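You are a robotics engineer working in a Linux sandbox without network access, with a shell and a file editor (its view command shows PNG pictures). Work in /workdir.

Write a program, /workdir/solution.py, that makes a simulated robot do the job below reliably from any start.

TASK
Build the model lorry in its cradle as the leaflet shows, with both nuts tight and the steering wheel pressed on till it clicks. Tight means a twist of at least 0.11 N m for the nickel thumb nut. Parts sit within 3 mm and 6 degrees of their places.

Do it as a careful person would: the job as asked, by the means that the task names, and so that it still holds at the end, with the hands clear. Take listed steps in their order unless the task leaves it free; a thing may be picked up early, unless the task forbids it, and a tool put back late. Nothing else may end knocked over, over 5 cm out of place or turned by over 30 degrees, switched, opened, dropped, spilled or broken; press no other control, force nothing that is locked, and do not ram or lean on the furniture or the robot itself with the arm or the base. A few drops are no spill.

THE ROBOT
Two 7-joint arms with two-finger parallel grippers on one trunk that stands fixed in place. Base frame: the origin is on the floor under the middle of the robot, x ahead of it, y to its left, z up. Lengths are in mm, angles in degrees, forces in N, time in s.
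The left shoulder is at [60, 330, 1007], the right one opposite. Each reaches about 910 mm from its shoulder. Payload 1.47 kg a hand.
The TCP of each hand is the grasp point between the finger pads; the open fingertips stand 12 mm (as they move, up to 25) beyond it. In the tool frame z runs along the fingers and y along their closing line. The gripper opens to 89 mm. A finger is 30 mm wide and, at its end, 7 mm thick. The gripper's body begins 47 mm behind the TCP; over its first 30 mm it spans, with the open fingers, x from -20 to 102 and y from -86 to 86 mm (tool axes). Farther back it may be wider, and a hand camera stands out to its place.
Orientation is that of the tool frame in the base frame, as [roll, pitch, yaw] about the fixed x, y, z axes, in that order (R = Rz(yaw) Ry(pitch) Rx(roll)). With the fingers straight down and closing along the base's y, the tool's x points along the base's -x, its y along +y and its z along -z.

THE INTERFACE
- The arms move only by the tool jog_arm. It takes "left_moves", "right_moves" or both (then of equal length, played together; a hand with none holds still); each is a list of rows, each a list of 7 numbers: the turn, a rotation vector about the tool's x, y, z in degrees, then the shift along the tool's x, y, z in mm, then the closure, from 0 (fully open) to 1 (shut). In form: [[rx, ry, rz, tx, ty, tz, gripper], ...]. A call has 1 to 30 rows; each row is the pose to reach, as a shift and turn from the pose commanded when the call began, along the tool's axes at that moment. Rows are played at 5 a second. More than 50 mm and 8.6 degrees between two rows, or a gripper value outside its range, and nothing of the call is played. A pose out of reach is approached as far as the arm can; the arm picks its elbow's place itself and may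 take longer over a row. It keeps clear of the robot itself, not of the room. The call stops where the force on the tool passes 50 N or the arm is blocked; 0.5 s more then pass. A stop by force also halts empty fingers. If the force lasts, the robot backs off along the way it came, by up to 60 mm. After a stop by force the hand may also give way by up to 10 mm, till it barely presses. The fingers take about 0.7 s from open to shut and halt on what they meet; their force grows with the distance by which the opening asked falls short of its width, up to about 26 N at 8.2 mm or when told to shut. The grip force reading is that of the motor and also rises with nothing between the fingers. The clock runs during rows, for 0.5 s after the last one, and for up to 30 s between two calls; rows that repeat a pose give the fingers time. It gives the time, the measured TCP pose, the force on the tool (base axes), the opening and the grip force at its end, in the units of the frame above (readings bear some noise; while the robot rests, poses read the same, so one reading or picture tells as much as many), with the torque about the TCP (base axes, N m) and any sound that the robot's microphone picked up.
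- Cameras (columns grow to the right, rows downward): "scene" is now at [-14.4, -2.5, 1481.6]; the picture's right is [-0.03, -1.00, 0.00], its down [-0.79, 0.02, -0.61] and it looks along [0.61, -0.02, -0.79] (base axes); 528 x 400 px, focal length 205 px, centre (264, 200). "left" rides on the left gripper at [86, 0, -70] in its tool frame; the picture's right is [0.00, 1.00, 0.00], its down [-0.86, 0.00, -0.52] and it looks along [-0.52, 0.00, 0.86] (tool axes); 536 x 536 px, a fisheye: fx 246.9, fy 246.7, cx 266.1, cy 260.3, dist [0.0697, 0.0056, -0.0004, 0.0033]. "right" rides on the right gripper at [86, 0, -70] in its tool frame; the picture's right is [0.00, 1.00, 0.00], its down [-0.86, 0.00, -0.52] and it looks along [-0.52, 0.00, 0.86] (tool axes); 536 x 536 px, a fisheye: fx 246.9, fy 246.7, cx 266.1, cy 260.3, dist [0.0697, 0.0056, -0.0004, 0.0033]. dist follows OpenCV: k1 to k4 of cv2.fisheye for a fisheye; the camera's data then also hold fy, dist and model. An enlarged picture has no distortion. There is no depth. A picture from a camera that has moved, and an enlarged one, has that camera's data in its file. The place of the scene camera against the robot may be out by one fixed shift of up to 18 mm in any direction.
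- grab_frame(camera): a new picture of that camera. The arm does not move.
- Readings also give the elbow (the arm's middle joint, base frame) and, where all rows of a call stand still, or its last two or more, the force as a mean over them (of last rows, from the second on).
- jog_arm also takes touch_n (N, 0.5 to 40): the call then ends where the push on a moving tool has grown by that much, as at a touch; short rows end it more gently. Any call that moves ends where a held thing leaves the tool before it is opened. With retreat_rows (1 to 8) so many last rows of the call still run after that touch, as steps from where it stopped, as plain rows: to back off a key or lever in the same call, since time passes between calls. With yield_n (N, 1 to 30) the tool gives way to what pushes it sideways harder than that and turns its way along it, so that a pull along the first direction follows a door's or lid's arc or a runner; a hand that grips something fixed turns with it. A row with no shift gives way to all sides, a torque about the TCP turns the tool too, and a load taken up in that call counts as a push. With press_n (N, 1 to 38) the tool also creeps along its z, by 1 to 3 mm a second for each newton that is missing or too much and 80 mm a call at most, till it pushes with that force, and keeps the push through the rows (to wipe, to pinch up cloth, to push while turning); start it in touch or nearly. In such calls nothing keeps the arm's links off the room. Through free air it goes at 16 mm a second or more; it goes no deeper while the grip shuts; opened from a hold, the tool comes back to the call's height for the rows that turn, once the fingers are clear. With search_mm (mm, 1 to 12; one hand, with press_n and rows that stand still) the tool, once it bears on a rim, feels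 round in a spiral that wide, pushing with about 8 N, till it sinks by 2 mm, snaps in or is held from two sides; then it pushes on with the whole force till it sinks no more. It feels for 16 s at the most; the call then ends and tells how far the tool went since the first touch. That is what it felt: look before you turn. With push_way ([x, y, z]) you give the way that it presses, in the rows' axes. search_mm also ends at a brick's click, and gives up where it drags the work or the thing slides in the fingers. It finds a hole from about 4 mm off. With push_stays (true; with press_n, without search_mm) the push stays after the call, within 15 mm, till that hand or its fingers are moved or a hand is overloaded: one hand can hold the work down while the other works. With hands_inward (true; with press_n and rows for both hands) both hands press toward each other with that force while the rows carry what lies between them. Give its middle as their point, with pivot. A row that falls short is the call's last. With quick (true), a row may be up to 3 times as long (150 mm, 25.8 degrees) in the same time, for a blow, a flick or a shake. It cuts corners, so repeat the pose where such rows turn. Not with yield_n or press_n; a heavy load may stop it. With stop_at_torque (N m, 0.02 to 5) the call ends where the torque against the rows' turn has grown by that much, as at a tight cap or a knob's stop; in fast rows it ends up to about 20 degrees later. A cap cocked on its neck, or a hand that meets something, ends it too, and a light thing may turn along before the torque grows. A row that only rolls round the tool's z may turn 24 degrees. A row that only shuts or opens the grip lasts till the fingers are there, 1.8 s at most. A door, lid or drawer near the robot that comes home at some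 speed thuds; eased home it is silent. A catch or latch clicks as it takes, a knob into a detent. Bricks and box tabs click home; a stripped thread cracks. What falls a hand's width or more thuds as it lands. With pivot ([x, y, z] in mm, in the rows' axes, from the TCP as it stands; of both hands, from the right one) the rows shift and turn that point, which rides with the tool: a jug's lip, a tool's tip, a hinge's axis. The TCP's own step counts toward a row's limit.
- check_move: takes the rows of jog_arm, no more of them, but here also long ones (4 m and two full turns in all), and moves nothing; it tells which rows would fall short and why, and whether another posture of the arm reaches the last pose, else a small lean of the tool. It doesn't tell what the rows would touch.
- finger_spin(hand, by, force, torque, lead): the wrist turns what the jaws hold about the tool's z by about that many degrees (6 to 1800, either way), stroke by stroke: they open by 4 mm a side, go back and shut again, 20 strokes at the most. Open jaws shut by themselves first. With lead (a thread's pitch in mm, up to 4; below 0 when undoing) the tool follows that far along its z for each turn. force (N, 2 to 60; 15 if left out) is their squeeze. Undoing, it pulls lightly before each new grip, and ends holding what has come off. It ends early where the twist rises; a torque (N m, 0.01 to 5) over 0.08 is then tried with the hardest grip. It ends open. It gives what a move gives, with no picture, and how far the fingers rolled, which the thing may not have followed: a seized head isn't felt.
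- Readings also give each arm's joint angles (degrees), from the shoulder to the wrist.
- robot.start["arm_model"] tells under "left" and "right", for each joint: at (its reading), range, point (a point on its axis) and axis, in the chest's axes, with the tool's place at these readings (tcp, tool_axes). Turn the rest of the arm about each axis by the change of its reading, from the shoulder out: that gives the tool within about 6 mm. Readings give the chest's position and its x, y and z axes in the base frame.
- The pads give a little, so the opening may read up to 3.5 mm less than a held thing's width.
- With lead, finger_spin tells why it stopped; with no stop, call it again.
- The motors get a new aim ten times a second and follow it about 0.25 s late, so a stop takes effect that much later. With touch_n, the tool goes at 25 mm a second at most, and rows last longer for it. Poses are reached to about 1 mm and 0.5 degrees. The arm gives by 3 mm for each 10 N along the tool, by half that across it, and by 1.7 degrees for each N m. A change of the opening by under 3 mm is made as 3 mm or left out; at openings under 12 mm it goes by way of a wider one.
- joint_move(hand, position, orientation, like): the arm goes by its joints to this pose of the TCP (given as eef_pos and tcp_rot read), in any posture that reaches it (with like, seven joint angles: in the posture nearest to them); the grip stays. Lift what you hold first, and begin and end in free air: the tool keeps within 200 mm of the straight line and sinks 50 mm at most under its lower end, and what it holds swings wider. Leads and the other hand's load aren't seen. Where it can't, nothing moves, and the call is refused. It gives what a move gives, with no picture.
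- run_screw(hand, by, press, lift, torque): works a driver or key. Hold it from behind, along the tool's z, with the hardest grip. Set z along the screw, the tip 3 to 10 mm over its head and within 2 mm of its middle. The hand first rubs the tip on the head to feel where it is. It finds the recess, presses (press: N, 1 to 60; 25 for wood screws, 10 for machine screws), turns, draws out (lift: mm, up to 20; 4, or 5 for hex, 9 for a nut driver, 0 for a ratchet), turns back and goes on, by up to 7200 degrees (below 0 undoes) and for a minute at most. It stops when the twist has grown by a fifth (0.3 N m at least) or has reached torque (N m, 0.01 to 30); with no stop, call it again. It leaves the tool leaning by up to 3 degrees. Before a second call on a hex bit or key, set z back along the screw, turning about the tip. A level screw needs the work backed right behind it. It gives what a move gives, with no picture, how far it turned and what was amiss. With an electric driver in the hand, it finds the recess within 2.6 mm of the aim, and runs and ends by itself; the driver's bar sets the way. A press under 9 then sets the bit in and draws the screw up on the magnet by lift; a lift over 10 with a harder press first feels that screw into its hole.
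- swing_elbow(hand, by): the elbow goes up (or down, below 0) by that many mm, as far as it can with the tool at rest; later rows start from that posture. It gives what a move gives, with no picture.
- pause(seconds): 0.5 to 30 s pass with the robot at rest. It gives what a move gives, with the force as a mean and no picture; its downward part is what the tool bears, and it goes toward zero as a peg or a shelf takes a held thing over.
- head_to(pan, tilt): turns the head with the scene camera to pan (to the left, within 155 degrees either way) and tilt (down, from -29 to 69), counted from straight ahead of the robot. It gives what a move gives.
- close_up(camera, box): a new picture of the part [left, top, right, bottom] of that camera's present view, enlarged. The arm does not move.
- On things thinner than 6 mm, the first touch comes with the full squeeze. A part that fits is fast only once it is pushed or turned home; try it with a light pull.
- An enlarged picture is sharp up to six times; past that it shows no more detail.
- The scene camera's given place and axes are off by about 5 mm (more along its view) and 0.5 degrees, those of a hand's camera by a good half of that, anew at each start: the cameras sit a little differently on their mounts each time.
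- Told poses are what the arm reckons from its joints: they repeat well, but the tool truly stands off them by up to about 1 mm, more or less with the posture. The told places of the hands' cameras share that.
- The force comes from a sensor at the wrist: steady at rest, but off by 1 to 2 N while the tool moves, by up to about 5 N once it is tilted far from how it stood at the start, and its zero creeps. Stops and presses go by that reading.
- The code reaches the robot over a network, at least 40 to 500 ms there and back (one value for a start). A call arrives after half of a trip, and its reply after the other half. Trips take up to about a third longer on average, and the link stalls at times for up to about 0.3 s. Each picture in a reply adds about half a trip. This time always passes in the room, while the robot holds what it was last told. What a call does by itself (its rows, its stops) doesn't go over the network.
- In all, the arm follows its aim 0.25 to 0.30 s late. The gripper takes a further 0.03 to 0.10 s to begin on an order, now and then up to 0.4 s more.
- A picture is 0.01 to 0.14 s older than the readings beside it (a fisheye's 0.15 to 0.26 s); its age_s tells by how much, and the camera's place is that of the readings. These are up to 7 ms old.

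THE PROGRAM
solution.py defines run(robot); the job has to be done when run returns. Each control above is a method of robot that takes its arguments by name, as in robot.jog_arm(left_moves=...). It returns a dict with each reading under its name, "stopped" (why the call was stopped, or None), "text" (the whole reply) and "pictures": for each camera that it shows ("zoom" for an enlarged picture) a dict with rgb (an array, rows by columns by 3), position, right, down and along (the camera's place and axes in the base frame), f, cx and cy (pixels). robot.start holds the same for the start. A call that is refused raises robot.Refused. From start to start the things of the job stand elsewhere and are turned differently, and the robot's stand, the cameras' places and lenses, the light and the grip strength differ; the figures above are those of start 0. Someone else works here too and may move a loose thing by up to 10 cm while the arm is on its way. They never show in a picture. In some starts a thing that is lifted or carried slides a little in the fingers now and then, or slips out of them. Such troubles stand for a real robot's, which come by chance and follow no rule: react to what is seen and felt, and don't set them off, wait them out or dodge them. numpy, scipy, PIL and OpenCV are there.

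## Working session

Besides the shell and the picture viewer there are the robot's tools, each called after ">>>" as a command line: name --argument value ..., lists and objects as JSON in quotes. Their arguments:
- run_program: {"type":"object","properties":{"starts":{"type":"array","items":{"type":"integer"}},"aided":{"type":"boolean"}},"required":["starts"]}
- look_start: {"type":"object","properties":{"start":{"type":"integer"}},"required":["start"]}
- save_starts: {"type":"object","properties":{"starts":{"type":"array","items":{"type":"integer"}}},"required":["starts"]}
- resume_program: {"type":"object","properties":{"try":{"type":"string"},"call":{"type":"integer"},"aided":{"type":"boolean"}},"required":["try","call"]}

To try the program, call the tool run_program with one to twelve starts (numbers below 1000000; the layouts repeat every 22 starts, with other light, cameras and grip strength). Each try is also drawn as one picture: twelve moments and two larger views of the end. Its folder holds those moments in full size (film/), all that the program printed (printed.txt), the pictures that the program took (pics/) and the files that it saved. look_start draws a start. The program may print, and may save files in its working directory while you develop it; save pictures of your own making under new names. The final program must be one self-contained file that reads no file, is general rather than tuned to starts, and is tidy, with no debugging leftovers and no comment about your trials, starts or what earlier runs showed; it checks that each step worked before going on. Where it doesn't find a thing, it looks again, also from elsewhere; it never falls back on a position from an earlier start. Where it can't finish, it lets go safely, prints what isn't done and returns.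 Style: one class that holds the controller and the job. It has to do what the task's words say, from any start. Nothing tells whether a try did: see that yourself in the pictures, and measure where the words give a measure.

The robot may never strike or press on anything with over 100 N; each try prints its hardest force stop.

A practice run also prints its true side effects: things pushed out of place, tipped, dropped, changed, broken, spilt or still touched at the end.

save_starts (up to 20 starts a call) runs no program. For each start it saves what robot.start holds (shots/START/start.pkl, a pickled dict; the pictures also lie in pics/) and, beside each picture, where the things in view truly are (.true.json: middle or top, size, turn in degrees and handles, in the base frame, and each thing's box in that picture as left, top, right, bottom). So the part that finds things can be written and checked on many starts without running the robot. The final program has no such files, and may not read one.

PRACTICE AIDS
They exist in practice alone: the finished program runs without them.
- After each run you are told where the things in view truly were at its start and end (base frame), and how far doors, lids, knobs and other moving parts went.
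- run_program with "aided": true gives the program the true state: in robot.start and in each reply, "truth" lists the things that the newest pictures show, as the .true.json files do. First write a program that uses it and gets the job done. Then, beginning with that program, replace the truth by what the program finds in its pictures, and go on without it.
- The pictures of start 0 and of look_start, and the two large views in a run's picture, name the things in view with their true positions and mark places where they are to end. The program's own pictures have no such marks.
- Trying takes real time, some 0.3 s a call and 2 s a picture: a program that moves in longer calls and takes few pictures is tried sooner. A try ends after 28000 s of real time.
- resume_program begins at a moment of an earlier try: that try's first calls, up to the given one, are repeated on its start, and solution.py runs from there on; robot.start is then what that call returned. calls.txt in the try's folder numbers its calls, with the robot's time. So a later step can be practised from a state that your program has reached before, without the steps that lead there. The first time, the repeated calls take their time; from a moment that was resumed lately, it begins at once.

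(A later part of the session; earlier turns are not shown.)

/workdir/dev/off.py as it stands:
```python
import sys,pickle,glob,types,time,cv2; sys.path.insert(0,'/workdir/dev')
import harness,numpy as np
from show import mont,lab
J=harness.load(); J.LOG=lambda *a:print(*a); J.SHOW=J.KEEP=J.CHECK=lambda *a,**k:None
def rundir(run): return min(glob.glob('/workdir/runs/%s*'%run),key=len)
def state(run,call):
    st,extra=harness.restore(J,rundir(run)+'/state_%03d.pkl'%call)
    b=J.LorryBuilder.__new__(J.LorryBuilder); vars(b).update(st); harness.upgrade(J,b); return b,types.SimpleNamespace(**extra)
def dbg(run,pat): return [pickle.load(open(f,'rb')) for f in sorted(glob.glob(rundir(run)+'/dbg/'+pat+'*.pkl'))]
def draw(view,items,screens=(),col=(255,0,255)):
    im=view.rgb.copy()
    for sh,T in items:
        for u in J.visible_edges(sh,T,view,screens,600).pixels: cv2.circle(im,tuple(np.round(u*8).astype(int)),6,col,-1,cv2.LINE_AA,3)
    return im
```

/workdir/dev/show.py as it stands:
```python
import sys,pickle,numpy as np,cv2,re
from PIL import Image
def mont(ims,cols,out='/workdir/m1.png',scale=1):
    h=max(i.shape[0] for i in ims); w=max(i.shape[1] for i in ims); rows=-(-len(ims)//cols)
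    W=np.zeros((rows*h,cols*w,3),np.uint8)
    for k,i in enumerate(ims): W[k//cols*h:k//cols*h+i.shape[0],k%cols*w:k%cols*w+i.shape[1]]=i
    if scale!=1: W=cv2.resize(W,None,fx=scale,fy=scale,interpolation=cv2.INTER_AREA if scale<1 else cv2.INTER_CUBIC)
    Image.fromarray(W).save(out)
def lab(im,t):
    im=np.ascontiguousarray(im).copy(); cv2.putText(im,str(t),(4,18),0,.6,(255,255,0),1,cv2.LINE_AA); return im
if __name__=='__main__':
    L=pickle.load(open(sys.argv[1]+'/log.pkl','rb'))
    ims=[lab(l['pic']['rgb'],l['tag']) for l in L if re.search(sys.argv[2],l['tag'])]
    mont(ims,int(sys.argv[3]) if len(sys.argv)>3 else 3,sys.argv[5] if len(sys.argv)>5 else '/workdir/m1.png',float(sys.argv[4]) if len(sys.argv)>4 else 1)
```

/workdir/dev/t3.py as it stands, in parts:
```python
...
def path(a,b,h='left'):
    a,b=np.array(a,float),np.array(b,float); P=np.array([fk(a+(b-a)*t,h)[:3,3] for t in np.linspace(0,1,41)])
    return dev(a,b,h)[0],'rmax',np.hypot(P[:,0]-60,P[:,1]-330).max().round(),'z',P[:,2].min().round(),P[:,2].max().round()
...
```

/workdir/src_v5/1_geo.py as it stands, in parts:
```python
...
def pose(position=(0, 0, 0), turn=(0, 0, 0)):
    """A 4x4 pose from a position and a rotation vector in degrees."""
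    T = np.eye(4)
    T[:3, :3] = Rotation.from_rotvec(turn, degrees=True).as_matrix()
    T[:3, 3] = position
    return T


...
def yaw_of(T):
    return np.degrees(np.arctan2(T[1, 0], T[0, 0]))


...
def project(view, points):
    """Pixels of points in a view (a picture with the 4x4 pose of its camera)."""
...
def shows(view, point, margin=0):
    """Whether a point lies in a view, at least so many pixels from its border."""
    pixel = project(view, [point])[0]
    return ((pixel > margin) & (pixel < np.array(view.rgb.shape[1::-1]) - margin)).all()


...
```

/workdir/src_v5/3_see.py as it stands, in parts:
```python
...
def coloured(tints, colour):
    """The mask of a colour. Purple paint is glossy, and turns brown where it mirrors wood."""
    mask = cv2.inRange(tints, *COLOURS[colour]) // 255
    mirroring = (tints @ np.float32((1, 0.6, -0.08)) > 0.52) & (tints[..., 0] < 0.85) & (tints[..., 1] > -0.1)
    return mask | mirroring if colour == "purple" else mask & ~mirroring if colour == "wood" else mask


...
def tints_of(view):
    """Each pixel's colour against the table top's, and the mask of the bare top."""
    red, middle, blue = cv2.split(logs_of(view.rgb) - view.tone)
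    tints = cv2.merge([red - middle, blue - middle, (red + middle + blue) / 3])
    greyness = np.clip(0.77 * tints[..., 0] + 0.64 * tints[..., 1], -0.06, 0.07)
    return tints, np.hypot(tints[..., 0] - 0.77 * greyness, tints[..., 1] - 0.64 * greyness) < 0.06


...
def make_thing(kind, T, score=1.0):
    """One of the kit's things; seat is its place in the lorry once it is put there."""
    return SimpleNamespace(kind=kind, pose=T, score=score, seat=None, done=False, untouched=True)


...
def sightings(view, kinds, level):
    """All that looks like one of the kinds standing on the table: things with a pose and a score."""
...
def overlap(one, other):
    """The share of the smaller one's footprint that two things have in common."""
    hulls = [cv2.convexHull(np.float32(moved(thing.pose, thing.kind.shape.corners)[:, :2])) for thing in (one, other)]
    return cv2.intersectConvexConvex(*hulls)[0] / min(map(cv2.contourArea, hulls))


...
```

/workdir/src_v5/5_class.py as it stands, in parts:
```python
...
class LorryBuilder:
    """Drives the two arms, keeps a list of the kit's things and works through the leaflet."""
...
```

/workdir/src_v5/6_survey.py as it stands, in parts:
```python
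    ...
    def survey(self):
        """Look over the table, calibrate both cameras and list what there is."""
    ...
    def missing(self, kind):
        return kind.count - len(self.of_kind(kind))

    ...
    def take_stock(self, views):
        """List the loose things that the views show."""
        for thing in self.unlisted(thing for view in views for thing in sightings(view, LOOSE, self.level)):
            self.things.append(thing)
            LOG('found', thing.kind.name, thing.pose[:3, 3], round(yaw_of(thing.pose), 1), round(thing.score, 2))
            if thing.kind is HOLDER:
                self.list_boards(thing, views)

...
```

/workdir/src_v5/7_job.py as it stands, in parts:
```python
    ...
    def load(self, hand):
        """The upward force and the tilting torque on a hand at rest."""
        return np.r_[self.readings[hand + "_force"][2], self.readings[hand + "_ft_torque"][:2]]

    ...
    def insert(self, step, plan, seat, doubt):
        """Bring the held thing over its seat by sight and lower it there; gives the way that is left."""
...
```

```bash
cd /workdir; cat src/3_see.py | sed -n '/^def tone_of/,$p' | head -420
```

```text
def tone_of(rgb, usual=None):
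    """The table top's colour in a picture, or the usual one if it shows little of the top."""
    logs = logs_of(rgb)
    green = (abs(logs @ (-0.5, 1, -0.5) - 0.21) < 0.09) & (abs(logs @ (1, 0, -1)) < 0.4)
    if usual is not None and green.mean() < 0.15:
        return usual
    return np.median(logs[green] if green.any() else logs[0], axis=0)


def tints_of(view):
    """Each pixel's colour against the table top's, and the mask of the bare top."""
    red, middle, blue = cv2.split(logs_of(view.rgb) - view.tone)
    tints = cv2.merge([red - middle, blue - middle, (red + middle + blue) / 3])
    greyness = np.clip(0.77 * tints[..., 0] + 0.64 * tints[..., 1], -0.06, 0.07)
    return tints, np.hypot(tints[..., 0] - 0.77 * greyness, tints[..., 1] - 0.64 * greyness) < 0.06


def fittings_of(kind):
    """The small parts of a thing that are not of its colour."""
    small = [solid for solid in kind.shape.solids if np.ptp(solid, axis=0).max() < 30]
    return screen_of(small + [box(0, 44, 37, 49, 9, 10.5)] * (kind is CRADLE))


def weighed(view, kind, things):
    """The view with each pixel's evidence for a thing of the kind (0 to 1), and its distance to what is known there.

    The kind's colour speaks for it; the colour of the table, or of a known thing where that stands, speaks against it.
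    The fingers and the metal fittings of known things tell nothing.
    """
    tints, bare = tints_of(view)
    size, own = view.rgb.shape[1::-1], coloured(tints, kind.colour)
    grid = lattice(*(np.arange(1, length, 3) for length in size), 0)
    mute = view.screens + [(fittings_of(thing.kind), thing.pose)
                           for thing in things if thing.kind in (CRADLE, CHASSIS, BED)]
    screens = mute + [(thing.kind.shape, thing.pose) for thing in things]
    depth, met = (cv2.resize(values.reshape(grid.shape[:2]).astype(np.float32), size, interpolation=cv2.INTER_NEAREST)
                  for values in cast(view.pose[:3, 3], rays_of(view, grid.reshape(-1, 3)[:, :2]), screens))
    against = np.float32(bare)
    for colour in {thing.kind.colour for thing in things}:
        numbers = [number for number, thing in enumerate(things, len(mute)) if thing.kind.colour == colour]
        covered = cv2.dilate(np.uint8(np.isin(met, numbers)), disc(9))
        doubt = (tints[..., 1] > MIRRORED.get((kind.colour, colour), np.inf)) * (0.5 + 0.5 * own)
        against = np.maximum(against, (covered & coloured(tints, colour)) * (1 - doubt))
    evidence = np.float32(0.5 * own + 0.5 * (1 - against))
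    evidence[(cv2.dilate(np.uint8((met >= 0) & (met < len(mute))), disc(9)) > 0) & (evidence > 0)] = 0.5
    mask = cv2.dilate(np.clip(3 * cv2.blur(evidence, (5, 5)) - 0.3, 0.3, 1), disc(view.fx / 28))
    return SimpleNamespace(**{**vars(view), "evidence": evidence, "depth": depth, "mask": mask})


def silhouette(view, shape, T, corner=(0, 0), size=None):
    """The mask of a shape in a view, or in a window of it."""
    mask = np.zeros(view.rgb.shape[:2] if size is None else size, np.uint8)
    for solid in shape.solids:
        pixels = np.rint((project(view, moved(T, solid)) - corner) * 8).astype(np.int32)
        cv2.fillConvexPoly(mask, cv2.convexHull(pixels), 1, shift=3)
    return mask


def has_its_colour(view, kind, T):
    """Whether a held thing's colour shows where it is fitted. Nuts and boards show too little of it to tell."""
    hand, tool = view.screens[0]
    free = silhouette(view, kind.shape, T) > silhouette(view, SimpleNamespace(solids=hand.solids[:8]), tool)
    return kind in (NUT, *BOARDS) or free.sum() < 20 or coloured(tints_of(view)[0], kind.colour)[free].mean() > 0.18


def outline_match(view, evidence, shape, T, reach):
    """How well the shape's silhouette fits the evidence, and its pose, shifted by up to `reach` mm to fit best."""
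    if moved(inverse(view.pose) @ T, shape.corners)[:, 2].min() < 50:
        return 0.0, T
    middle = moved(T, shape.corners.mean(0))
    scale = view.fx / ((middle - view.pose[:3, 3]) @ view.pose[:3, 2])
    pixels, margin, slack = project(view, moved(T, shape.corners)), int(4 * scale) + 1, int(reach * scale)
    corner = pixels.min(0).astype(int) - margin
    size = pixels.max(0).astype(int) + margin - corner + 2
    inside = silhouette(view, shape, T, corner, size[::-1])
    ring = cv2.dilate(inside, disc(2 * margin)) - inside
    template = inside / max(inside.sum(), 1) - ring / max(ring.sum(), 1)
    window = cv2.warpAffine(evidence, np.c_[np.eye(2), slack - corner], tuple(size + 2 * slack), borderValue=0.25)
    _, score, _, place = cv2.minMaxLoc(cv2.matchTemplate(window, template.astype(np.float32), cv2.TM_CCORR))
    return score, flat(*(on_level(view, project(view, [middle]) + place - slack, middle[2])[0] - middle)) @ T


def make_thing(kind, T, score=1.0):
    """One of the kit's things; seat is its place in the lorry once it is put there."""
    return SimpleNamespace(kind=kind, pose=T, score=score, seat=None, done=False, untouched=True)


def patches(view, colour, kind, level):
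    """The places over the table of patches in a colour mask that may be things of the kind, the largest first."""
    scale, extent = view.fx / (view.pose[2, 3] - level), np.ptp(kind.shape.corners, axis=0)
    seeds = cv2.morphologyEx(cv2.medianBlur(colour.astype(np.uint8), 3), cv2.MORPH_CLOSE, disc(4 * scale))
    _, _, stats, centres = cv2.connectedComponentsWithStats(seeds)
    areas = stats[:, cv2.CC_STAT_AREA] / scale ** 2
    return [on_level(view, centres[i], level + extent[2] / 2)[0] for i in np.argsort(-areas)
            if i and 0.05 * extent[0] * max(extent[1], 10) < areas[i] < 10 * kind.size ** 2]


def standing_near(view, evidence, kind, x, y, level):
    """The things of the kind, standing near a place of the table, that fit the evidence of a view."""
    radius = np.hypot(*np.ptp(kind.shape.corners, axis=0)[:2]) / 2
    yaws = (0,) if kind.spin is UP else np.arange(0, kind.period, np.clip(300 / radius, 6, 15))
    matches = [outline_match(view, evidence, kind.shape, flat(x, y, level, yaw), radius + 4) for yaw in yaws]
    best, *rest = sorted(matches, key=lambda match: -match[0])
    across = [(match, T) for match, T in rest if abs(wrap(yaw_of(T) - yaw_of(best[1]), kind.period)) > 60]
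    for match, T in [best, *across[:1]]:
        if match > max(0.35, 0.8 * best[0]):
            _, T = outline_match(view, evidence, kind.shape, T, 6)
            T, _ = search(kind.shape, T, [view], (3, 3, 0, 0, 0, 8 if rest else 0), pitch=0.8)
            T, score = refine(kind.shape, T, [view], (2, 2, 0, 0, 0, 4), grain=0.4)
            match, _ = outline_match(view, evidence, kind.shape, T, 0)
            yield make_thing(kind, T, match * (score + 0.3))


def sightings(view, kinds, level):
    """All that looks like one of the kinds standing on the table: things with a pose and a score."""
    tints, bare = tints_of(view)
    scale = view.fx / (view.pose[2, 3] - level)
    small = cv2.resize(cv2.medianBlur(np.uint8(~bare), 5), None, fx=0.25, fy=0.25, interpolation=cv2.INTER_NEAREST)
    bulky = cv2.resize(cv2.morphologyEx(small, cv2.MORPH_OPEN, disc(150 * scale / 4)), bare.shape[::-1])
    found = []
    for kind in kinds:
        colour = coloured(tints, kind.colour)
        if kind is NUT:
            colour = colour * (tints[..., 2] > 0.22)  # a nut's top shines; the steering wheel's may glint grey
        evidence = np.float32(0.5 * colour + 0.5 * ~bare)
        for x, y, _ in patches(view, colour * (1 - bulky), kind, level):
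            found += standing_near(view, evidence, kind, x, y, level)
    return found


def righted(kind, T):
    """Of the poses that leave a thing as it is, the most upright; a round thing's axis of pinching is put level."""
    poses = T @ kind.alike
    if kind.spin is not None:
        poses = combined(poses, turns(kind.spin, np.arange(-7, 8), kind.middle[2]))
    return poses[np.argmax(poses[:, 2, 2] + 0.01 * abs(poses[:, 2, 0]) * (kind.spin is UP))]


def distance_between(kind, one, other):
    """How far a thing's corners move, on average, from one pose to the other or its like."""
    corners = np.c_[kind.shape.corners, np.ones(len(kind.shape.corners))].T
    return np.linalg.norm((one - other @ kind.alike) @ corners, axis=1).mean(1).min()


def sits(kind, T, goal):
    """Whether a thing at T is on a goal: not beside it, not turned, and nowhere too high."""
    error = min(inverse(goal) @ T @ kind.alike, key=lambda offset: np.linalg.norm(turn_of(offset)))
    shifts = moved(error, kind.shape.corners) - kind.shape.corners
    LOG('   sits', error[:3, 3], turn_of(error), 'aside %.1f rise %.1f' % (np.linalg.norm(shifts[:, :2].mean(0)), shifts[:, 2].max()))
    return radius_of(shifts.mean(0)) < 2.2 and np.linalg.norm(turn_of(error)) < 9 and shifts[:, 2].max() < 1.8


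def leads_in(view, kind, top, ignored):
    """Where, over the points of a top and off the ignored ones, a weighed view shows most evidence for the kind."""
    level, leads = top[0, 2], []
    scale = view.fx / (view.pose[2, 3] - level)

    def pixels_of(points):
        return project(view, points[moved(inverse(view.pose), points)[:, 2] > 80]).astype(np.int32)

    wanted = cv2.fillConvexPoly(np.zeros_like(view.evidence), cv2.convexHull(pixels_of(top)), 1)
    wanted = cv2.dilate(wanted, np.ones((int(90 * scale),) * 2))
    for pixel in pixels_of(ignored).tolist():
        cv2.circle(wanted, pixel, int(12 * scale), 0, -1)
    solid = cv2.blur(wanted * (view.evidence > 0.75), (5, 5)) ** 4
    for _ in range(3):
        amount = cv2.filter2D(solid, -1, np.float32(disc(kind.size * scale)), borderType=cv2.BORDER_CONSTANT)
        _, most, _, pixel = cv2.minMaxLoc(amount)
        if most < 12 * scale ** 2:
            break
        patch = solid * cv2.circle(np.zeros_like(solid), pixel, int((kind.size / 2 + 8) * scale), 1, -1)
        row, column = np.rint(center_of_mass(patch)).astype(int)
        ray = rays_of(view, (column, row))[0]
        leads.append(view.pose[:3, 3] + ray * (min(view.depth[row, column], (level - view.pose[2, 3]) / ray[2]) - 10))
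        solid -= patch
    return leads


def volume_of(views, screens, ticks, level):
    """For each cell of a lattice, how much weighed views speak for the thing being there (up to 1) or against it."""
    cells = np.stack(np.meshgrid(*ticks, indexing="ij"), -1)
    points, pros, cons = cells.reshape(len(ticks[0]), -1, 3), 0, 0
    for view in views:
        distance = np.linalg.norm(points - view.pose[:3, 3], axis=2)
        covered = sampled(view, np.minimum(view.depth, 1e4), points) < distance - 1.5
        votes = np.float32(np.interp(view.evidence, (0, 0.25, 0.5, 1), (-1, -0.1, 0, 1)))
        vote = sampled(view, votes, points) * ~covered
        pros, cons = pros + np.maximum(vote, 0), cons + np.maximum(-vote, 0)
    volume = ((pros * 0.15 ** cons - 0.4 * cons) / len(views)).reshape(cells.shape[:3])
    volume[cells[..., 2] < level - 1] = -0.6
    for shape, T in screens:
        for solid, faces in zip(shape.solids, shape.planes):
            block = tuple(slice(*np.searchsorted(tick, (values.min(), values.max())))
                          for tick, values in zip(ticks, moved(T, solid).T))
            volume[block][(moved(inverse(T), cells[block]) @ faces[:, :3].T + faces[:, 3] < -1).all(-1)] = -0.6
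    return volume


def best_shifts(volume, clouds):
    """For each cloud of offsets in cells, the cell round which it gathers the most of a volume."""
    offsets = np.rint(clouds).astype(int)
    margin = abs(offsets).max()
    windows = sliding_window_view(np.pad(volume, margin, constant_values=-0.4), volume.shape)
    gathered = (sum(windows[tuple(cell)] for cell in cloud + margin) for cloud in offsets)
    return np.array([np.unravel_index(amounts.argmax(), volume.shape) for amounts in gathered])


def climb(volume, points, frames, places, spreads, tilting):
    """Move poses of points by shrinking random steps to where they gather most of a volume; the best first."""
    gyration, random = np.sqrt(points.var(0).sum() - points.var(0)), np.random.default_rng(0)
    for spread in spreads:
        smooth = gaussian_filter(volume, max(0.6 * spread, 0.6))
        for _ in range(9):
            steps = random.normal(size=(2, len(places), 20, 3)) * spread * np.linspace(0, 1, 20)[:, None]
            swings, vertical = steps[0] / gyration, frames[:, None, 2]
            if not tilting:
                swings = vertical * (swings * vertical).sum(2, keepdims=True)
            frames = frames[:, None] @ Rotation.from_rotvec(swings.reshape(-1, 3)).as_matrix().reshape(-1, 20, 3, 3)
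            places = places[:, None] + steps[1]
            index = np.moveaxis(np.rint(frames @ points.T + places[..., None]).astype(int), 2, 0)
            scores = smooth.ravel()[np.ravel_multi_index(index, smooth.shape, mode="clip")].mean(-1)
            best = np.arange(len(places)), scores.argmax(1)
            frames, places, scores = frames[best], places[best], scores[best]
    return [(frames[i], places[i]) for i in np.argsort(-scores)]


def gap_below(kind, T, screens, level):
    """How far a thing could fall till it meets the table or a screen."""
    points = moved(T, kind.shape.cloud[::3])
    eye = points.mean(0) + 1e4 * UP
    distance = np.linalg.norm(points - eye, axis=1)
    return min((cast(eye, (points - eye) / distance[:, None], screens)[0] - distance).min(), points[:, 2].min() - level)


def rough_poses(kind, views, screens, place, level):
    """Poses in which a thing near a place lies within the evidence of all views: on each side, and tilted."""
    cell, half = max(1.3, kind.size / 50), kind.size / 2 + 45
    corner = np.array([place[0] - half, place[1] - half, level - 4.5 * cell])
    ticks = [np.arange(start, start + length, cell) for start, length in zip(corner, (2 * half, 2 * half, 135))]
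    volume = volume_of(views, screens, ticks, level)
    volume = 0.25 * volume + 0.75 * maximum_filter(volume, 3)
    middle = kind.shape.cloud.mean(0)
    points = (np.random.default_rng(0).permutation(kind.shape.cloud)[:150] - middle) / cell
    sides = np.concatenate([turns(AHEAD, (0, 90, 180, 270)), turns(LEFT, (90, 270))])
    frames = combined(turns(UP, range(0, 360, 15)), sides)[:, :3, :3]
    coarse = gaussian_filter(maximum_filter(volume, 2), 1)[::3, ::3, ::3]
    places = 3.0 * best_shifts(coarse, points[:50] @ frames.transpose(0, 2, 1) / 3)
    spreads, poses = (kind.size / cell / 20, kind.size / cell / 40, 0.4), []
    for tilting, wanted, group in [(False, 2, slice(side, None, 6)) for side in range(6)] + [(True, 8, slice(None))]:
        wanted += len(poses)
        climbed = climb(volume, points, frames[group], places[group], spreads, tilting)
        for frame, position in climbed[:60 if tilting else 8]:
            T = righted(kind, np.block([[frame, (corner + cell * position - frame @ middle)[:, None]], [np.eye(4)[3]]]))
            gap = 0 if tilting else gap_below(kind, T, screens, level)
            T = flat(z=-gap * (-5 < gap < 9)) @ T
            if all(distance_between(kind, T, other) > max(2.5, kind.size / 25) for other in poses):
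                poses.append(T)
            if len(poses) == wanted:
                break
    return poses


def depth_in(kind, T, screens, level):
    """How deep a thing would be in the table or in a screen."""
    points = moved(T, kind.shape.cloud)
    depths = [-(moved(inverse(frame), points[::3]) @ faces[:, :3].T + faces[:, 3]).max(1).min()
              for shape, frame in screens for faces in shape.planes]
    return max([level - points[:, 2].min(), *depths])


def levelled(kind, T):
    """The pose, turned about the thing's middle till the side that faces down most is level."""
    down = min(kind.sides @ T[:3, :3].T, key=lambda normal: normal[2])
    middle, axis = moved(T, kind.middle), np.cross(UP, down)
    return pose(middle, axis / (np.linalg.norm(axis) + 1e-9) * tilt_of(-down)) @ flat(*-middle) @ T


def locate(kind, views, screens, place, level, guesses=()):
    """The thing of the kind, any way up, that fits weighed views of a place best; level poses are likelier."""
    def tried(T, tilting=True, grains=(0.6, 0.4, 0.25)):
        freedom = np.array([1, 1, 1, turn * tilting, turn * tilting, turn])
        for grain in grains:
            T, score = refine(kind.shape, T, views, freedom * grain * 8, screens, grain)
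        match = np.mean([outline_match(view, view.evidence, kind.shape, T, 0)[0] for view in views])
        resting = depth_in(kind, T, screens, level) < 3 and gap_below(kind, T, screens, level) < 4
        known = any(shape is kind.shape and distance_between(kind, T, frame) < 6 for shape, frame in screens)
        odds = (0 if known else 1) * (1 if resting else 0.75) * (1 if tilting else 1.12)
        return make_thing(kind, T, (match + 0.3) * score * odds)

    def best(things):
        return max(things, key=lambda thing: thing.score)

    turn = np.degrees(6 / kind.size)
    poses = [search(kind.shape, T, views, (12, 12, 0, 0, 0, 3), screens, 0.8)[0] for T in guesses
             if np.linalg.norm((moved(T, kind.middle) - place)[:2]) < kind.size / 2 + 30]
    poses += rough_poses(kind, views, screens, place, level)
    found = sorted(map(tried, poses), key=lambda thing: -thing.score)[:3]
    found += [tried(found[0].pose @ turns(axis, [180], kind.middle[2])[0]) for axis in np.eye(3)]
    if kind in BOARDS and best(found).score < CERTAIN:  # some of its holes may have been taken for others
        ways = [flat(i * PITCH / 2, 0, j * PITCH / 2) @ turns(LEFT, [90 * (i % 2)], kind.middle[2])[0]
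                for i, j in itertools.product(range(-2, 3), repeat=2) if i % 2 == j % 2]
        found.append(best(map(tried, best(found).pose @ ways)))
    free, flush = best(found), best(tried(levelled(kind, thing.pose), False) for thing in found)
    thing = best([free, flush])
    T = righted(kind, tried(thing.pose, thing is free, [0.15]).pose)
    height = moved(T, kind.shape.corners)[:, 2].min() - level
    return make_thing(kind, flat(z=-height * (thing is flush and abs(height) < 2)) @ T, thing.score)


def overlap(one, other):
    """The share of the smaller one's footprint that two things have in common."""
    hulls = [cv2.convexHull(np.float32(moved(thing.pose, thing.kind.shape.corners)[:, :2])) for thing in (one, other)]
    return cv2.intersectConvexConvex(*hulls)[0] / min(map(cv2.contourArea, hulls))


def lay_of_the_table(views, things, middle, cell=8):
    """Points that bound whatever stands on the table besides the things, and points well inside its free top."""
    xs, ys = (np.arange(-700, 701, cell) + middle[i] for i in (0, 1))
    bare = [cv2.morphologyEx(tints_of(view)[1].astype(np.uint8), cv2.MORPH_OPEN, disc(7)) for view in views]
    known = [np.max([silhouette(view, thing.kind.shape, thing.pose) for thing in things], axis=0) for view in views]
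    explained = [a | cv2.dilate(b, disc(11 if view.dist is None else 5)) for a, b, view in zip(bare, known, views)]

    def shown(masks, z):
        points = lattice(xs, ys, z)
        return np.uint8(np.max([sampled(view, 255 * mask, points) > 250 for view, mask in zip(views, masks)], axis=0))

    _, labels = cv2.connectedComponents(cv2.morphologyEx(shown(bare, middle[2]), cv2.MORPH_OPEN, disc(3)))
    main = np.argwhere(labels == np.bincount(labels[labels > 0]).argmax())[:, ::-1].astype(np.float32)
    outline = np.rint(cv2.boxPoints(cv2.minAreaRect(main))).astype(np.int32)
    table = cv2.fillConvexPoly(np.zeros(labels.shape, np.uint8), outline, 1)
    standing = cv2.morphologyEx(cv2.erode(table, disc(5)) * (1 - shown(explained, middle[2])), cv2.MORPH_OPEN, disc(3))
    free = lattice(xs, ys, middle[2])[cv2.erode(table * (1 - standing), disc(11)) > 0]
    points = []
    for z in middle[2] + np.arange(cell, 330, cell):
        above = standing * (1 - shown(explained, z))
        points.append(lattice(xs, ys, z)[standing > cv2.erode(above, disc(3))])
        standing = above
    return np.vstack(points), free
```

```bash
cd /workdir; sed -n 1,66p dev/harness.py; cat dev/loc1.py | head -50; ls runs/072_start6003/dbg | head; head -c 600 runs/072_start6003/log.txt; for r in runs/06[2-9]_* runs/070_* runs/072_*; do [ -f $r/log.txt ] && echo "$r: $(grep -a "found " $r/log.txt | grep -av SETB| wc -l)"; done | awk '$2!=14' | tr '\n' ' '
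```

```text
import os,sys,glob,types,time,pickle,numpy as np
sys.path.insert(0,'/workdir/dev')
np.set_printoptions(suppress=True,linewidth=250,precision=2)
def load():
    src=''.join(open(f).read() for f in sorted(glob.glob('/workdir/src/*.py')))
    m=types.ModuleType('job'); import linecache; linecache.cache['job.py']=(len(src),None,src.splitlines(True),'job.py')
    exec(compile(src,'job.py','exec'),m.__dict__); return m
class Spy:
    b=None
    def __init__(s,r):
        s.r=r; s.start=r.start; s.Refused=r.Refused; s.out=open('log.txt','w',buffering=1); s.n=0; s.t0=time.time()
    def truth(s): return getattr(s,'__dict__').get('last',{}).get('truth')
    def log(s,*a): print(*a,file=s.out)
    def __getattr__(s,name):
        def f(**k):
            t=time.time(); s.n+=1
            try: r=getattr(s.r,name)(**k)
            except Exception as e: s.log(s.n,name,'REFUSED',e); raise
            h=k.get('hand') or k.get('camera') or ('left' if 'left_moves' in k else 'right' if 'right_moves' in k else getattr(s,'h','right')); s.h=h; s.last=r
            opt={a:b for a,b in k.items() if 'moves' not in a and a not in('hand','camera','position','orientation','like')}
            if h+'_eef_pos' in r:
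                extra={a:b for a,b in r.items() if not a.startswith(('left_','right_','chest','head','stopped in')) and 'joints allow' not in a and a not in('t','text','stopped','pictures','truth')}
                s.log(s.n,'%.0f/%.0f'%(time.time()-s.t0,r['t']),name[:5],h[0],len(k.get(h+'_moves',[])),opt or '',r[h+'_eef_pos'],r[h+'_tcp_rot'],'w',r[h+'_gripper_width'],'F',r[h+'_force'],np.round(r[h+'_joint angles']).astype(int).tolist(),(r['stopped'] or '')[:70],extra or '')
            if getattr(s,'b',None) is not None and s.b.held is not None and r.get('pictures') and r.get('truth'):
                Ti=np.linalg.inv(s.b.tool(h)); c=[(Ti@np.r_[t['centre'],1],t) for t in r['truth'] if s.b.held.kind.name in t['name'] and 'centre' in t]
                if c: p,t=min(c,key=lambda x:np.linalg.norm(x[0])); s.log('   truth in hand',p[:3],'tilt',t.get('tilt'))
            elif name=='check_move': s.log(s.n,'check',r['text'][:200])
            if 'left the tool' in (r.get('stopped') or '') and os.path.exists('/workdir/dev/ABORT'): print('SLIP',s.b.held and s.b.held.kind.name,s.n); s.r.pause(seconds=1); raise RuntimeError('slip')
            return r
        return f
def hooks(J,spy):
    import cv2,os
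    J.LOG=spy.log; os.makedirs('dbg',exist_ok=True)
    def SHOW(tag,view,items,*info,screens=()):
        ims=[]
        for v in view if isinstance(view,list) else [view]:
            im=v.rgb.copy()
            for sh,T in items:
                for u in J.visible_edges(sh,T,v,screens,500).pixels: cv2.circle(im,tuple(np.round(u*8).astype(int)),6,(255,0,255),-1,cv2.LINE_AA,3)
            ims.append(cv2.resize(im,(536,536)))
        im=np.hstack(ims)
        cv2.putText(im,f'{spy.n} {tag}',(4,18),0,.6,(255,255,0),1,cv2.LINE_AA)
        cv2.imwrite(f'dbg/{spy.n:03d}_{tag.replace(" ","_")}.jpg',im[...,::-1]); spy.log('  ',tag,*[np.round(x,2).tolist() if tag[:6]=='search' else np.round(x,2) for x in info])
        if tag[:5] not in('lorry','locat'): pickle.dump((slim(view),[T for _,T in items]),open(f'dbg/{spy.n:03d}_{tag.replace(" ","_")}.pkl','wb'))
    J.SHOW=SHOW
    def KEEP(name,x):
        if name=='locate': save(J,(x[0],[slim(v) for v in x[1]],*x[2:],spy.truth()),'dbg/%03d_case.pkl'%spy.n)
        else: pickle.dump(x,open(name+'.pkl','wb'))
    J.KEEP=KEEP
def slim(v): return types.SimpleNamespace(**{**{k:x for k,x in vars(v).items() if k not in('evidence','depth')},'mask':None})
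def named(J):
    d={k:v for k,v in vars(J).items() if k.isupper() and isinstance(v,types.SimpleNamespace)}
    for i,st in enumerate(J.LEAFLET):
        d['step%d'%i]=st
        for j,x in enumerate(st.seats): d['seat%d_%d'%(i,j)]=x
    return d
def save(J,obj,f):
    ids={id(v):k for k,v in named(J).items()}
    class P(pickle.Pickler):
        def persistent_id(s,o): return ids.get(id(o))
    P(open(f,'wb')).dump(obj)
def restore(J,f):
    d=named(J)
    class U(pickle.Unpickler):
        def persistent_load(s,k): return d[k]
    return U(open(f,'rb')).load()
import sys; sys.path.insert(0,'/workdir/dev')
from off import *
GUESS=[]
def case(f):
    kind,views,things,place,level,truth=harness.restore(J,f)
    for v in views: v.mask=None
    global GUESS
    if isinstance(level,tuple): level,GUESS[:]=level
    else: GUESS[:]=[t.pose@J.flat(0,y,4) for t in things if t.kind is J.HOLDER and kind in J.BOARDS for _,y in J.BOARDS_IN_HOLDER]
    return kind,[J.weighed(v,kind,things) for v in views],things,place,level,truth
def screens(things,place): return [(t.kind.shape,t.pose) for t in things if np.linalg.norm(t.pose[:3,3]-place)<180]
if __name__=='__main__':
    f=glob.glob(rundir(sys.argv[1])+'/dbg/%s_case.pkl'%sys.argv[2])[0]
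    kind,views,things,place,level,truth=case(f)
    t0=time.time(); th=J.locate(kind,views,screens(things,place),place,level,GUESS); print(time.time()-t0,th.score,J.moved(th.pose,kind.middle),place,[(t['name'],t.get('centre'),t.get('tilt')) for t in truth or [] if kind.name in t['name']])
    ims=[draw(v,[(kind.shape,th.pose)],screens(things,place)) for v in views]+[np.repeat((v.evidence*255).astype(np.uint8)[...,None],3,2) for v in views]
    ims=[cv2.resize(i,(440,440)) for i in ims]
    cv2.imwrite('m1.png',np.vstack([np.hstack(ims[:3]),np.hstack(ims[3:])])[...,::-1])
037_cal.jpg
037_cal.pkl
040_cal.jpg
040_cal.pkl
043_cal.jpg
043_cal.pkl
046_cal.jpg
046_cal.pkl
056_cal.jpg
056_cal.pkl
cradle [589.03  86.94 739.73] 134.56907833205287 0.3816594593782509
1 5/4 jog_a l 2  [403.4, 228.3, 1099.8] [179.9, 0.1, -180.0] w 88.8 F [-0.4, -0.2, -0.1] [70, -32, -39, 117, -20, 89, -144]  
2 5/5 jog_a l 2  [403.3, 228.3, 1099.7] [179.9, 0.0, -180.0] w 88.8 F [-0.5, -0.2, -0.1] [70, -32, -39, 117, -20, 89, -144]  
3 7/12 jog_a l 30  [341.6, 432.0, 1099.4] [179.9, -0.1, 20.0] w 88.8 F [0.2, -0.3, -0.3] [7, -37, -18, 126, -11, 90, 12]  
4 8/12 jog_a l 1  [341.4, 433.3, 1099.4] [179.9, -0.1, 20.0] w 88.8 F [0.2, -0.4, -0.1] [7, -37, -18, 126, -11, 90, 12]  
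5 8/14 jog_a r 4  [445.0, -125.7, 1runs/062_start202: 13 runs/063_start214: 13 runs/064_start223: 13 runs/064_start224: 13 runs/064_start229: 15 runs/065_start232: 0 runs/066_start225: 0 runs/069_start312: 13 runs/070_start327: 13 runs/072_start6003: 13 
```

```bash
cd /workdir; cat dev/off.py; cat > dev/stock.py <<'E'
import sys; sys.path.insert(0,'/workdir/dev')
from off import *
from multiprocessing import Pool
def one(d):
    views,cr=pickle.load(open(d+'/survey.pkl','rb'))
    b=J.LorryBuilder.__new__(J.LorryBuilder); b.cradle=J.make_thing(J.CRADLE,cr); b.things=[b.cradle]; b.searches=0
    en=[v for _,v in views][1::2]
    b.take_stock(en)
    miss=[k for k in J.LOOSE if b.missing(k)]
    out=''
    for k in miss:
        s=sorted([t for v in en for t in J.sightings(v,[k],b.level)],key=lambda t:-t.score)
        out+=' %s: %s'%(k.name,[(t.pose[:2,3].round().tolist(),round(J.yaw_of(t.pose)),round(t.score,2),round(max(J.overlap(t,o) for o in b.things),2)) for t in s[:4]])
    return d,min((round(t.score,2),t.kind.name) for t in b.things if t.kind not in J.BOARDS),out
if __name__=='__main__':
    ds=[d for p in sys.argv[1:] for d in sorted(glob.glob('/workdir/runs/%s*'%p)) if os.path.exists(d+'/survey.pkl')]
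    with Pool(6) as p:
        for d,m,o in p.imap(one,ds): print(d[14:],m,o)
E
nproc; time python3 dev/stock.py 062_start202 063_start214 064_start223 064_start224 069_start312 070_start327 072_start6003
```

```text
import sys,pickle,glob,types,time,cv2; sys.path.insert(0,'/workdir/dev')
import harness,numpy as np
from show import mont,lab
J=harness.load(); J.LOG=lambda *a:print(*a); J.SHOW=J.KEEP=J.CHECK=lambda *a,**k:None
def rundir(run): return min(glob.glob('/workdir/runs/%s*'%run),key=len)
def state(run,call):
    st,extra=harness.restore(J,rundir(run)+'/state_%03d.pkl'%call)
    b=J.LorryBuilder.__new__(J.LorryBuilder); vars(b).update(st); harness.upgrade(J,b); return b,types.SimpleNamespace(**extra)
def dbg(run,pat): return [pickle.load(open(f,'rb')) for f in sorted(glob.glob(rundir(run)+'/dbg/'+pat+'*.pkl'))]
def draw(view,items,screens=(),col=(255,0,255)):
    im=view.rgb.copy()
    for sh,T in items:
        for u in J.visible_edges(sh,T,view,screens,600).pixels: cv2.circle(im,tuple(np.round(u*8).astype(int)),6,col,-1,cv2.LINE_AA,3)
    return im
2Traceback (most recent call last):
  File "/workdir/dev/stock.py", line 16, in <module>
    ds=[d for p in sys.argv[1:] for d in sorted(glob.glob('/workdir/runs/%s*'%p)) if os.path.exists(d+'/survey.pkl')]
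                                                                                     ^^
NameError: name 'os' is not defined. Did you forget to import 'os'?

real	0m1.019s
user	0m1.031s
sys	0m0.178s
```

```bash
cd /workdir; sed -i 's/^import sys; /import sys,os; /; s/Pool(6)/Pool(2)/; s/^def one(d):/J.LOG=lambda *a:None\ndef one(d):/' dev/stock.py; time python3 dev/stock.py 062_start202 063_start214 064_start223 064_start224 069_start312 070_start327 072_start6003
```

```text
062_start202 (np.float64(0.56), 'wheel set')  radiator: [([335.0, -43.0], 96, np.float64(0.33), 1.0), ([291.0, -135.0], 170, np.float64(0.31), 1.0), ([480.0, -354.0], 3, np.float64(0.23), 0.82), ([216.0, -807.0], -1, np.float64(0.23), 0.0)]
063_start214 (np.float64(0.61), 'board holder')  cab: [([542.0, 437.0], 61, np.float64(0.38), 0.0)]
064_start223 (np.float64(0.55), 'wheel set')  cab: [([702.0, -118.0], 30, np.float64(0.32), 0.0)]
064_start224 (np.float64(0.57), 'wheel set')  radiator: [([344.0, -107.0], 96, np.float64(0.35), 0.99), ([336.0, -44.0], 96, np.float64(0.33), 1.0), ([296.0, -193.0], 8, np.float64(0.3), 0.94), ([476.0, -441.0], -2, np.float64(0.27), 1.0)]
069_start312 (np.float64(0.58), 'wheel set')  radiator: [([292.0, -136.0], 171, np.float64(0.33), 1.0), ([337.0, -44.0], 96, np.float64(0.32), 1.0), ([399.0, -260.0], 89, np.float64(0.24), 1.0), ([217.0, -476.0], 1, np.float64(0.22), 0.0)]
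070_start327 (np.float64(0.62), 'wheel set')  radiator: [([483.0, 164.0], 31, np.float64(0.37), 0.14), ([703.0, -47.0], 23, np.float64(0.36), 0.91), ([348.0, 140.0], 50, np.float64(0.35), 1.0), ([477.0, 177.0], 156, np.float64(0.33), 0.0)]
072_start6003 (np.float64(0.59), 'wheel set')  radiator: [([486.0, 164.0], 33, np.float64(0.37), 0.2), ([706.0, -48.0], 22, np.float64(0.36), 0.83), ([351.0, 140.0], 50, np.float64(0.33), 1.0), ([311.0, 197.0], 40, np.float64(0.33), 1.0)]
real	1m15.687s
user	2m24.626s
sys	0m0.497s
```

```bash
cd /workdir; grep -n "def coloured" -B22 -A14 src/3_see.py | head -70; python3 dev/ev.py 069_start312 | grep -a -i "radiator" | cut -c1-200; cat > /tmp/a.py <<'E'
import sys,os; sys.path.insert(0,'/workdir/dev')
from off import *
ims=[]
for run,p,k in (('069_start312',None,J.RADIATOR),('072_start6003',(484,163,750),J.RADIATOR),('064_start223',(702,-118,760),J.CAB),('063_start214',(542,437,760),J.CAB)):
    d=rundir(run); views,cr=pickle.load(open(d+'/survey.pkl','rb'))
    if p is None: p=eval(sys.argv[1])
    en=[v for _,v in views][1::2]
    vs=sorted([v for v in en if J.shows(v,np.array(p),20)],key=lambda v:np.linalg.norm(J.project(v,[p])[0]-(v.cx,v.cy)))
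    print(run,len(vs))
    for v in vs[:2]:
        u=J.project(v,[p])[0].astype(int); t,b=J.tints_of(v); c=J.coloured(t,k.colour)
        ev=np.repeat((127*c+127*~b).astype(np.uint8)[...,None],3,2)
        ims.append(np.vstack([cv2.resize(cv2.getRectSubPix(x,(160,160),tuple(map(float,u))),(240,240)) for x in (v.rgb,ev)]))
cv2.imwrite('m1.png',np.hstack(ims)[...,::-1])
E
grep -a -m1 -i radiator runs/069_start312/log.txt | head -2; grep -a "refit radiator\|locate radiator" runs/069_start312/log.txt
```

```text
40-        T, _ = search(CRADLE.shape, guess, views, (10, 10, 10, 0, 0, 4), pitch=2)
41-        fits.append(refine(CRADLE.shape, T, views, (5, 5, 5, 0, 0, 3), grain=0.5))
42-    return best_fit(fits)
43-
44-
45-# Bounds of (red / green, blue / green, brightness), as logarithms of their ratios to the table top's.
46-COLOURS = {
47-    "black": ((0.10, 0.03, -3.0), (0.35, 0.25, -0.25)),
48-    "purple": ((0.26, 0.22, -3.0), (0.70, 0.80, 3.0)),
49-    "red": ((0.45, -0.10, -3.0), (2.50, 0.25, 3.0)),
50-    "wood": ((0.30, -0.60, -3.0), (0.70, 0.05, 3.0)),
51-    "brass": ((0.10, -0.90, -3.0), (0.50, -0.16, 3.0)),
52-    "cream": ((0.13, -0.17, -0.8), (0.33, 0.22, 3.0)),
53-    "teal": ((-1.0, 0.07, -3.0), (0.04, 0.26, 3.0)),
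54-    "nickel": ((0.12, 0.07, -0.2), (0.32, 0.27, 3.0)),
55-}
56-
57-
58-# Glossy things take on the colour beside them, but stay bluer than this.
59-MIRRORED = {("nickel", "cream"): 0.05, ("purple", "wood"): -0.17}
60-
61-
62:def coloured(tints, colour):
63-    """The mask of a colour. Purple paint is glossy, and turns brown where it mirrors wood."""
64-    mask = cv2.inRange(tints, *COLOURS[colour]) // 255
65-    mirroring = (tints @ np.float32((1, 0.6, -0.08)) > 0.52) & (tints[..., 0] < 0.85) & (tints[..., 1] > -0.1)
66-    return mask | mirroring if colour == "purple" else mask & ~mirroring if colour == "wood" else mask
67-
68-
69-def disc(diameter):
70-    return cv2.getStructuringElement(cv2.MORPH_ELLIPSE, (int(diameter) | 1,) * 2)
71-
72-
73-def logs_of(rgb):
74-    """The logarithms of a picture's smoothed channels."""
75-    return np.log(cv2.blur(rgb.astype(np.float32), (3, 3)) + 15)
76-
447 search radiator []
450 search radiator [[220.61, -202.25, 748.26], [221.36, -496.84, 748.31], [220.86, -295.66, 748.68]]
453 search radiator [[645.83, -472.51, 749.02], [737.05, -505.84, 748.26], [657.72, -527.97, 748.56]]
456 search radiator [[642.24, -790.55, 748.53], [628.47, -842.11, 748.14], [646.1, -456.03, 748.76]]
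459 search radiator [[423.55, -23.89, 749.33], [287.22, -22.85, 749.45], [499.01, -23.93, 748.84]]
462 search radiator [[216.26, -471.71, 748.89], [216.37, -772.09, 748.7], [216.68, -680.05, 749.25]]
465 search radiator [[425.27, -22.68, 748.55], [500.55, -21.83, 749.13], [600.52, -23.29, 749.54]]
474 locate radiator 0.2 [211.46 -235.84 736.81] 93.96
483 locate radiator 0.17 [211.4 -294.26 745.41] 109.43
492 locate radiator 0.2 [638.74 -471.84 776.16] 92.54
501 locate radiator 0.22 [631.23 -851.46 749.18] 44.86
510 locate radiator 0.24 [627.97 -861.99 763.95] 106.82
519 locate radiator 0.66 [421.51 -23.85 757.11] 0.0
522 plan radiator (right, c4.5 w36, tip, [12, -0, 8.9], [-73.99, -0, 0], [-88.78, -0, 0], goal 0 room 20.0) 
525 refit radiator [0.66 0.66 0.66] [-0.3 0.44 -0.09] 1.42
525 plan radiator (right, c4.2 w36, tip, [12, -0, 8.9], [-72.57, -0, 0], [-88.78, -0, 0], goal 0 room 20.0) 
546 placed radiator [0.78 0.78 0.77 0.69]
565 placed radiator [0.61 0.61 0.61 0.59]
   search radiator []
   locate radiator 0.2 [ 211.46 -235.84  736.81] 93.96
   locate radiator 0.17 [ 211.4  -294.26  745.41] 109.43
   locate radiator 0.2 [ 638.74 -471.84  776.16] 92.54
   locate radiator 0.22 [ 631.23 -851.46  749.18] 44.86
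   locate radiator 0.24 [ 627.97 -861.99  763.95] 106.82
   locate radiator 0.66 [421.51 -23.85 757.11] 0.0
   refit radiator [0.66 0.66 0.66] [-0.3   0.44 -0.09] 1.42
```

```bash
cd /workdir; python3 /tmp/a.py "(421,-24,750)"
```

```text
069_start312 2
072_start6003 2
064_start223 1
063_start214 1
```

View /workdir/m1.png

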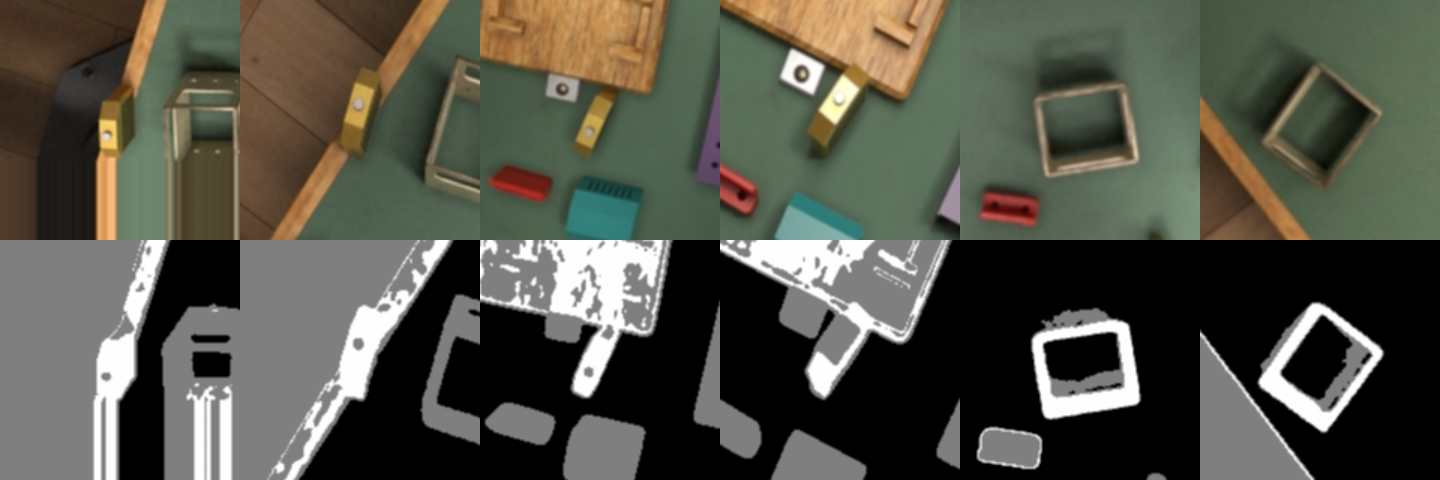

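```bash
cd /workdir; python3 dev/loc1.py 072_start6003 650; sed -n '/^def radiator_shape/,/^def /p' src/2_parts.py; cat dev/locall.py; grep -c . dev/loc_before.txt; ls runs/*/dbg/*_case.pkl | wc -l
```

```text
def radiator_shape():
    slits = [(axes(oblong(y - 0.83, y + 0.83, 3.9, 25.9, 5 * side), "yzx"), side * AHEAD)
             for y in np.arange(-13.5, 14, 3) for side in (-1, 1)]
    return make_shape([*gabled(5, 18, 27.9, 9, 35), turned(0, 0, (35, 2.6), (38.2, 2.6))], marks=slits, spacing=0.8)


def steering_wheel_shape():
from loc1 import *
import re
from multiprocessing import Pool
def one(f):
    kind,views,things,place,level,truth=case(f)
    th=J.locate(kind,views,screens(things,place),place,level,GUESS); m=J.moved(th.pose,kind.middle); c=J.moved(th.pose,(kind.shape.corners.min(0)+kind.shape.corners.max(0))/2)
    known=[J.moved(t.pose,(kind.shape.corners.min(0)+kind.shape.corners.max(0))/2) for t in things if t.kind is kind]
    tr=[t for t in truth or [] if kind.name in t['name'] and not (kind is J.CAB and 'roof' in t['name']) and 'centre' in t and all(np.linalg.norm(k-t['centre'])>7 for k in known)]
    t=min(tr,key=lambda t:np.linalg.norm(t['centre']-c),default=None)
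    return '%s %s %s %.2f tilt %d '%(f.split('/')[-3],f.split('/')[-1][:-9],kind.name,th.score,J.tilt_of(th.pose[:3,2]))+('err %.0f off %.0f z%d tilt %s'%(np.linalg.norm(t['centre']-c),np.linalg.norm(t['centre']-place),t['centre'][2]-740,t.get('tilt')) if t else 'at %s'%c.round())
if __name__=='__main__':
    fs=[f for f in sorted(glob.glob('/workdir/runs/*/dbg/*_case.pkl')) if re.search(sys.argv[1],f) and not (len(sys.argv)>2 and re.search(sys.argv[2],f))]
    J.LOG=lambda *a:None
    with Pool(2) as p:
        for r in p.imap(one,fs): print(r)
306
1108Traceback (most recent call last):
  File "/workdir/dev/loc1.py", line 13, in <module>
    f=glob.glob(rundir(sys.argv[1])+'/dbg/%s_case.pkl'%sys.argv[2])[0]
      ~~~~~~~~~~~~~~~~~~~~~~~~~~~~~~~~~~~~~~~~~~~~~~~~~~~~~~~~~~~~~^^^
IndexError: list index out of range
```

View /workdir/m1.png

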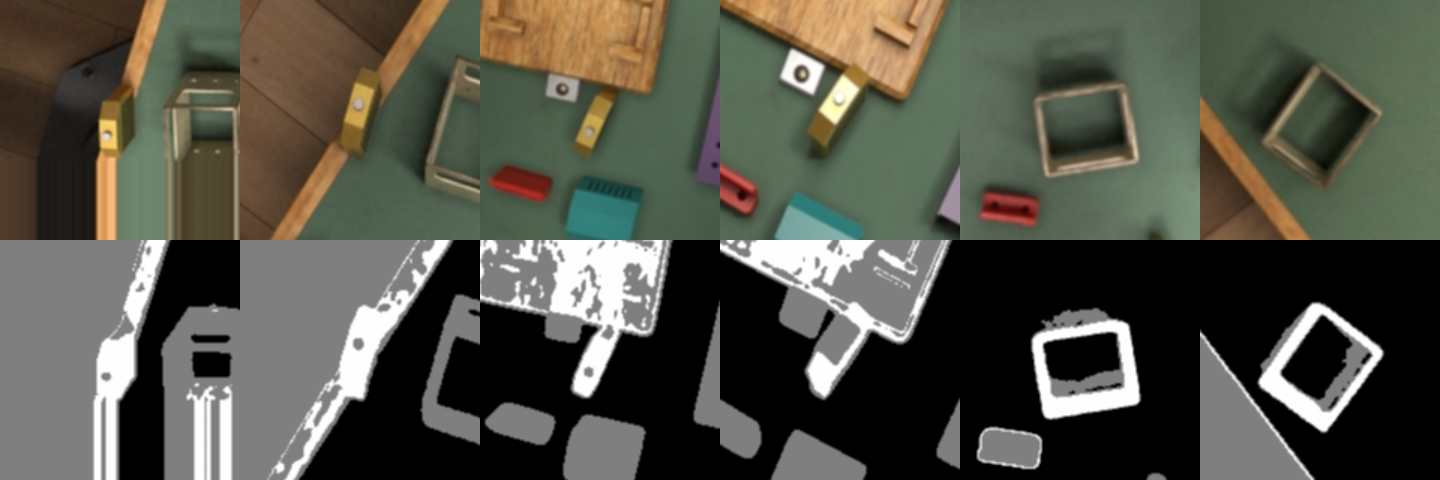

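```bash
cd /workdir; python3 dev/loc1.py 072_start6003 651; grep -a "locate radiator" runs/072_start6003/log.txt | grep -a "\[4[78]" 
```

```text
7.9908928871154785 0.2769251498019647 [481.22 151.7  749.46] [482.58 151.48 756.69] [('brass radiator', [484.0, 147.0, 752.0], 67)]
   locate radiator 0.28 [481.22 151.7  749.46] 158.59
   locate radiator 0.29 [480.77 150.49 750.92] 28.36
   locate radiator 0.29 [481.32 151.66 748.19] 20.84
   locate radiator 0.29 [482.95 152.05 751.7 ] 163.31
   locate radiator 0.32 [481.26 149.67 753.12] 142.14
   locate radiator 0.09 [470.03 502.52 743.67] 86.58
   locate radiator 0.29 [481.07 151.83 748.05] 21.18
   locate radiator 0.29 [482.3  151.7  751.63] 163.04
   locate radiator 0.29 [481.21 150.38 750.98] 29.75
   locate radiator 0.29 [480.76 151.43 747.95] 20.31
```

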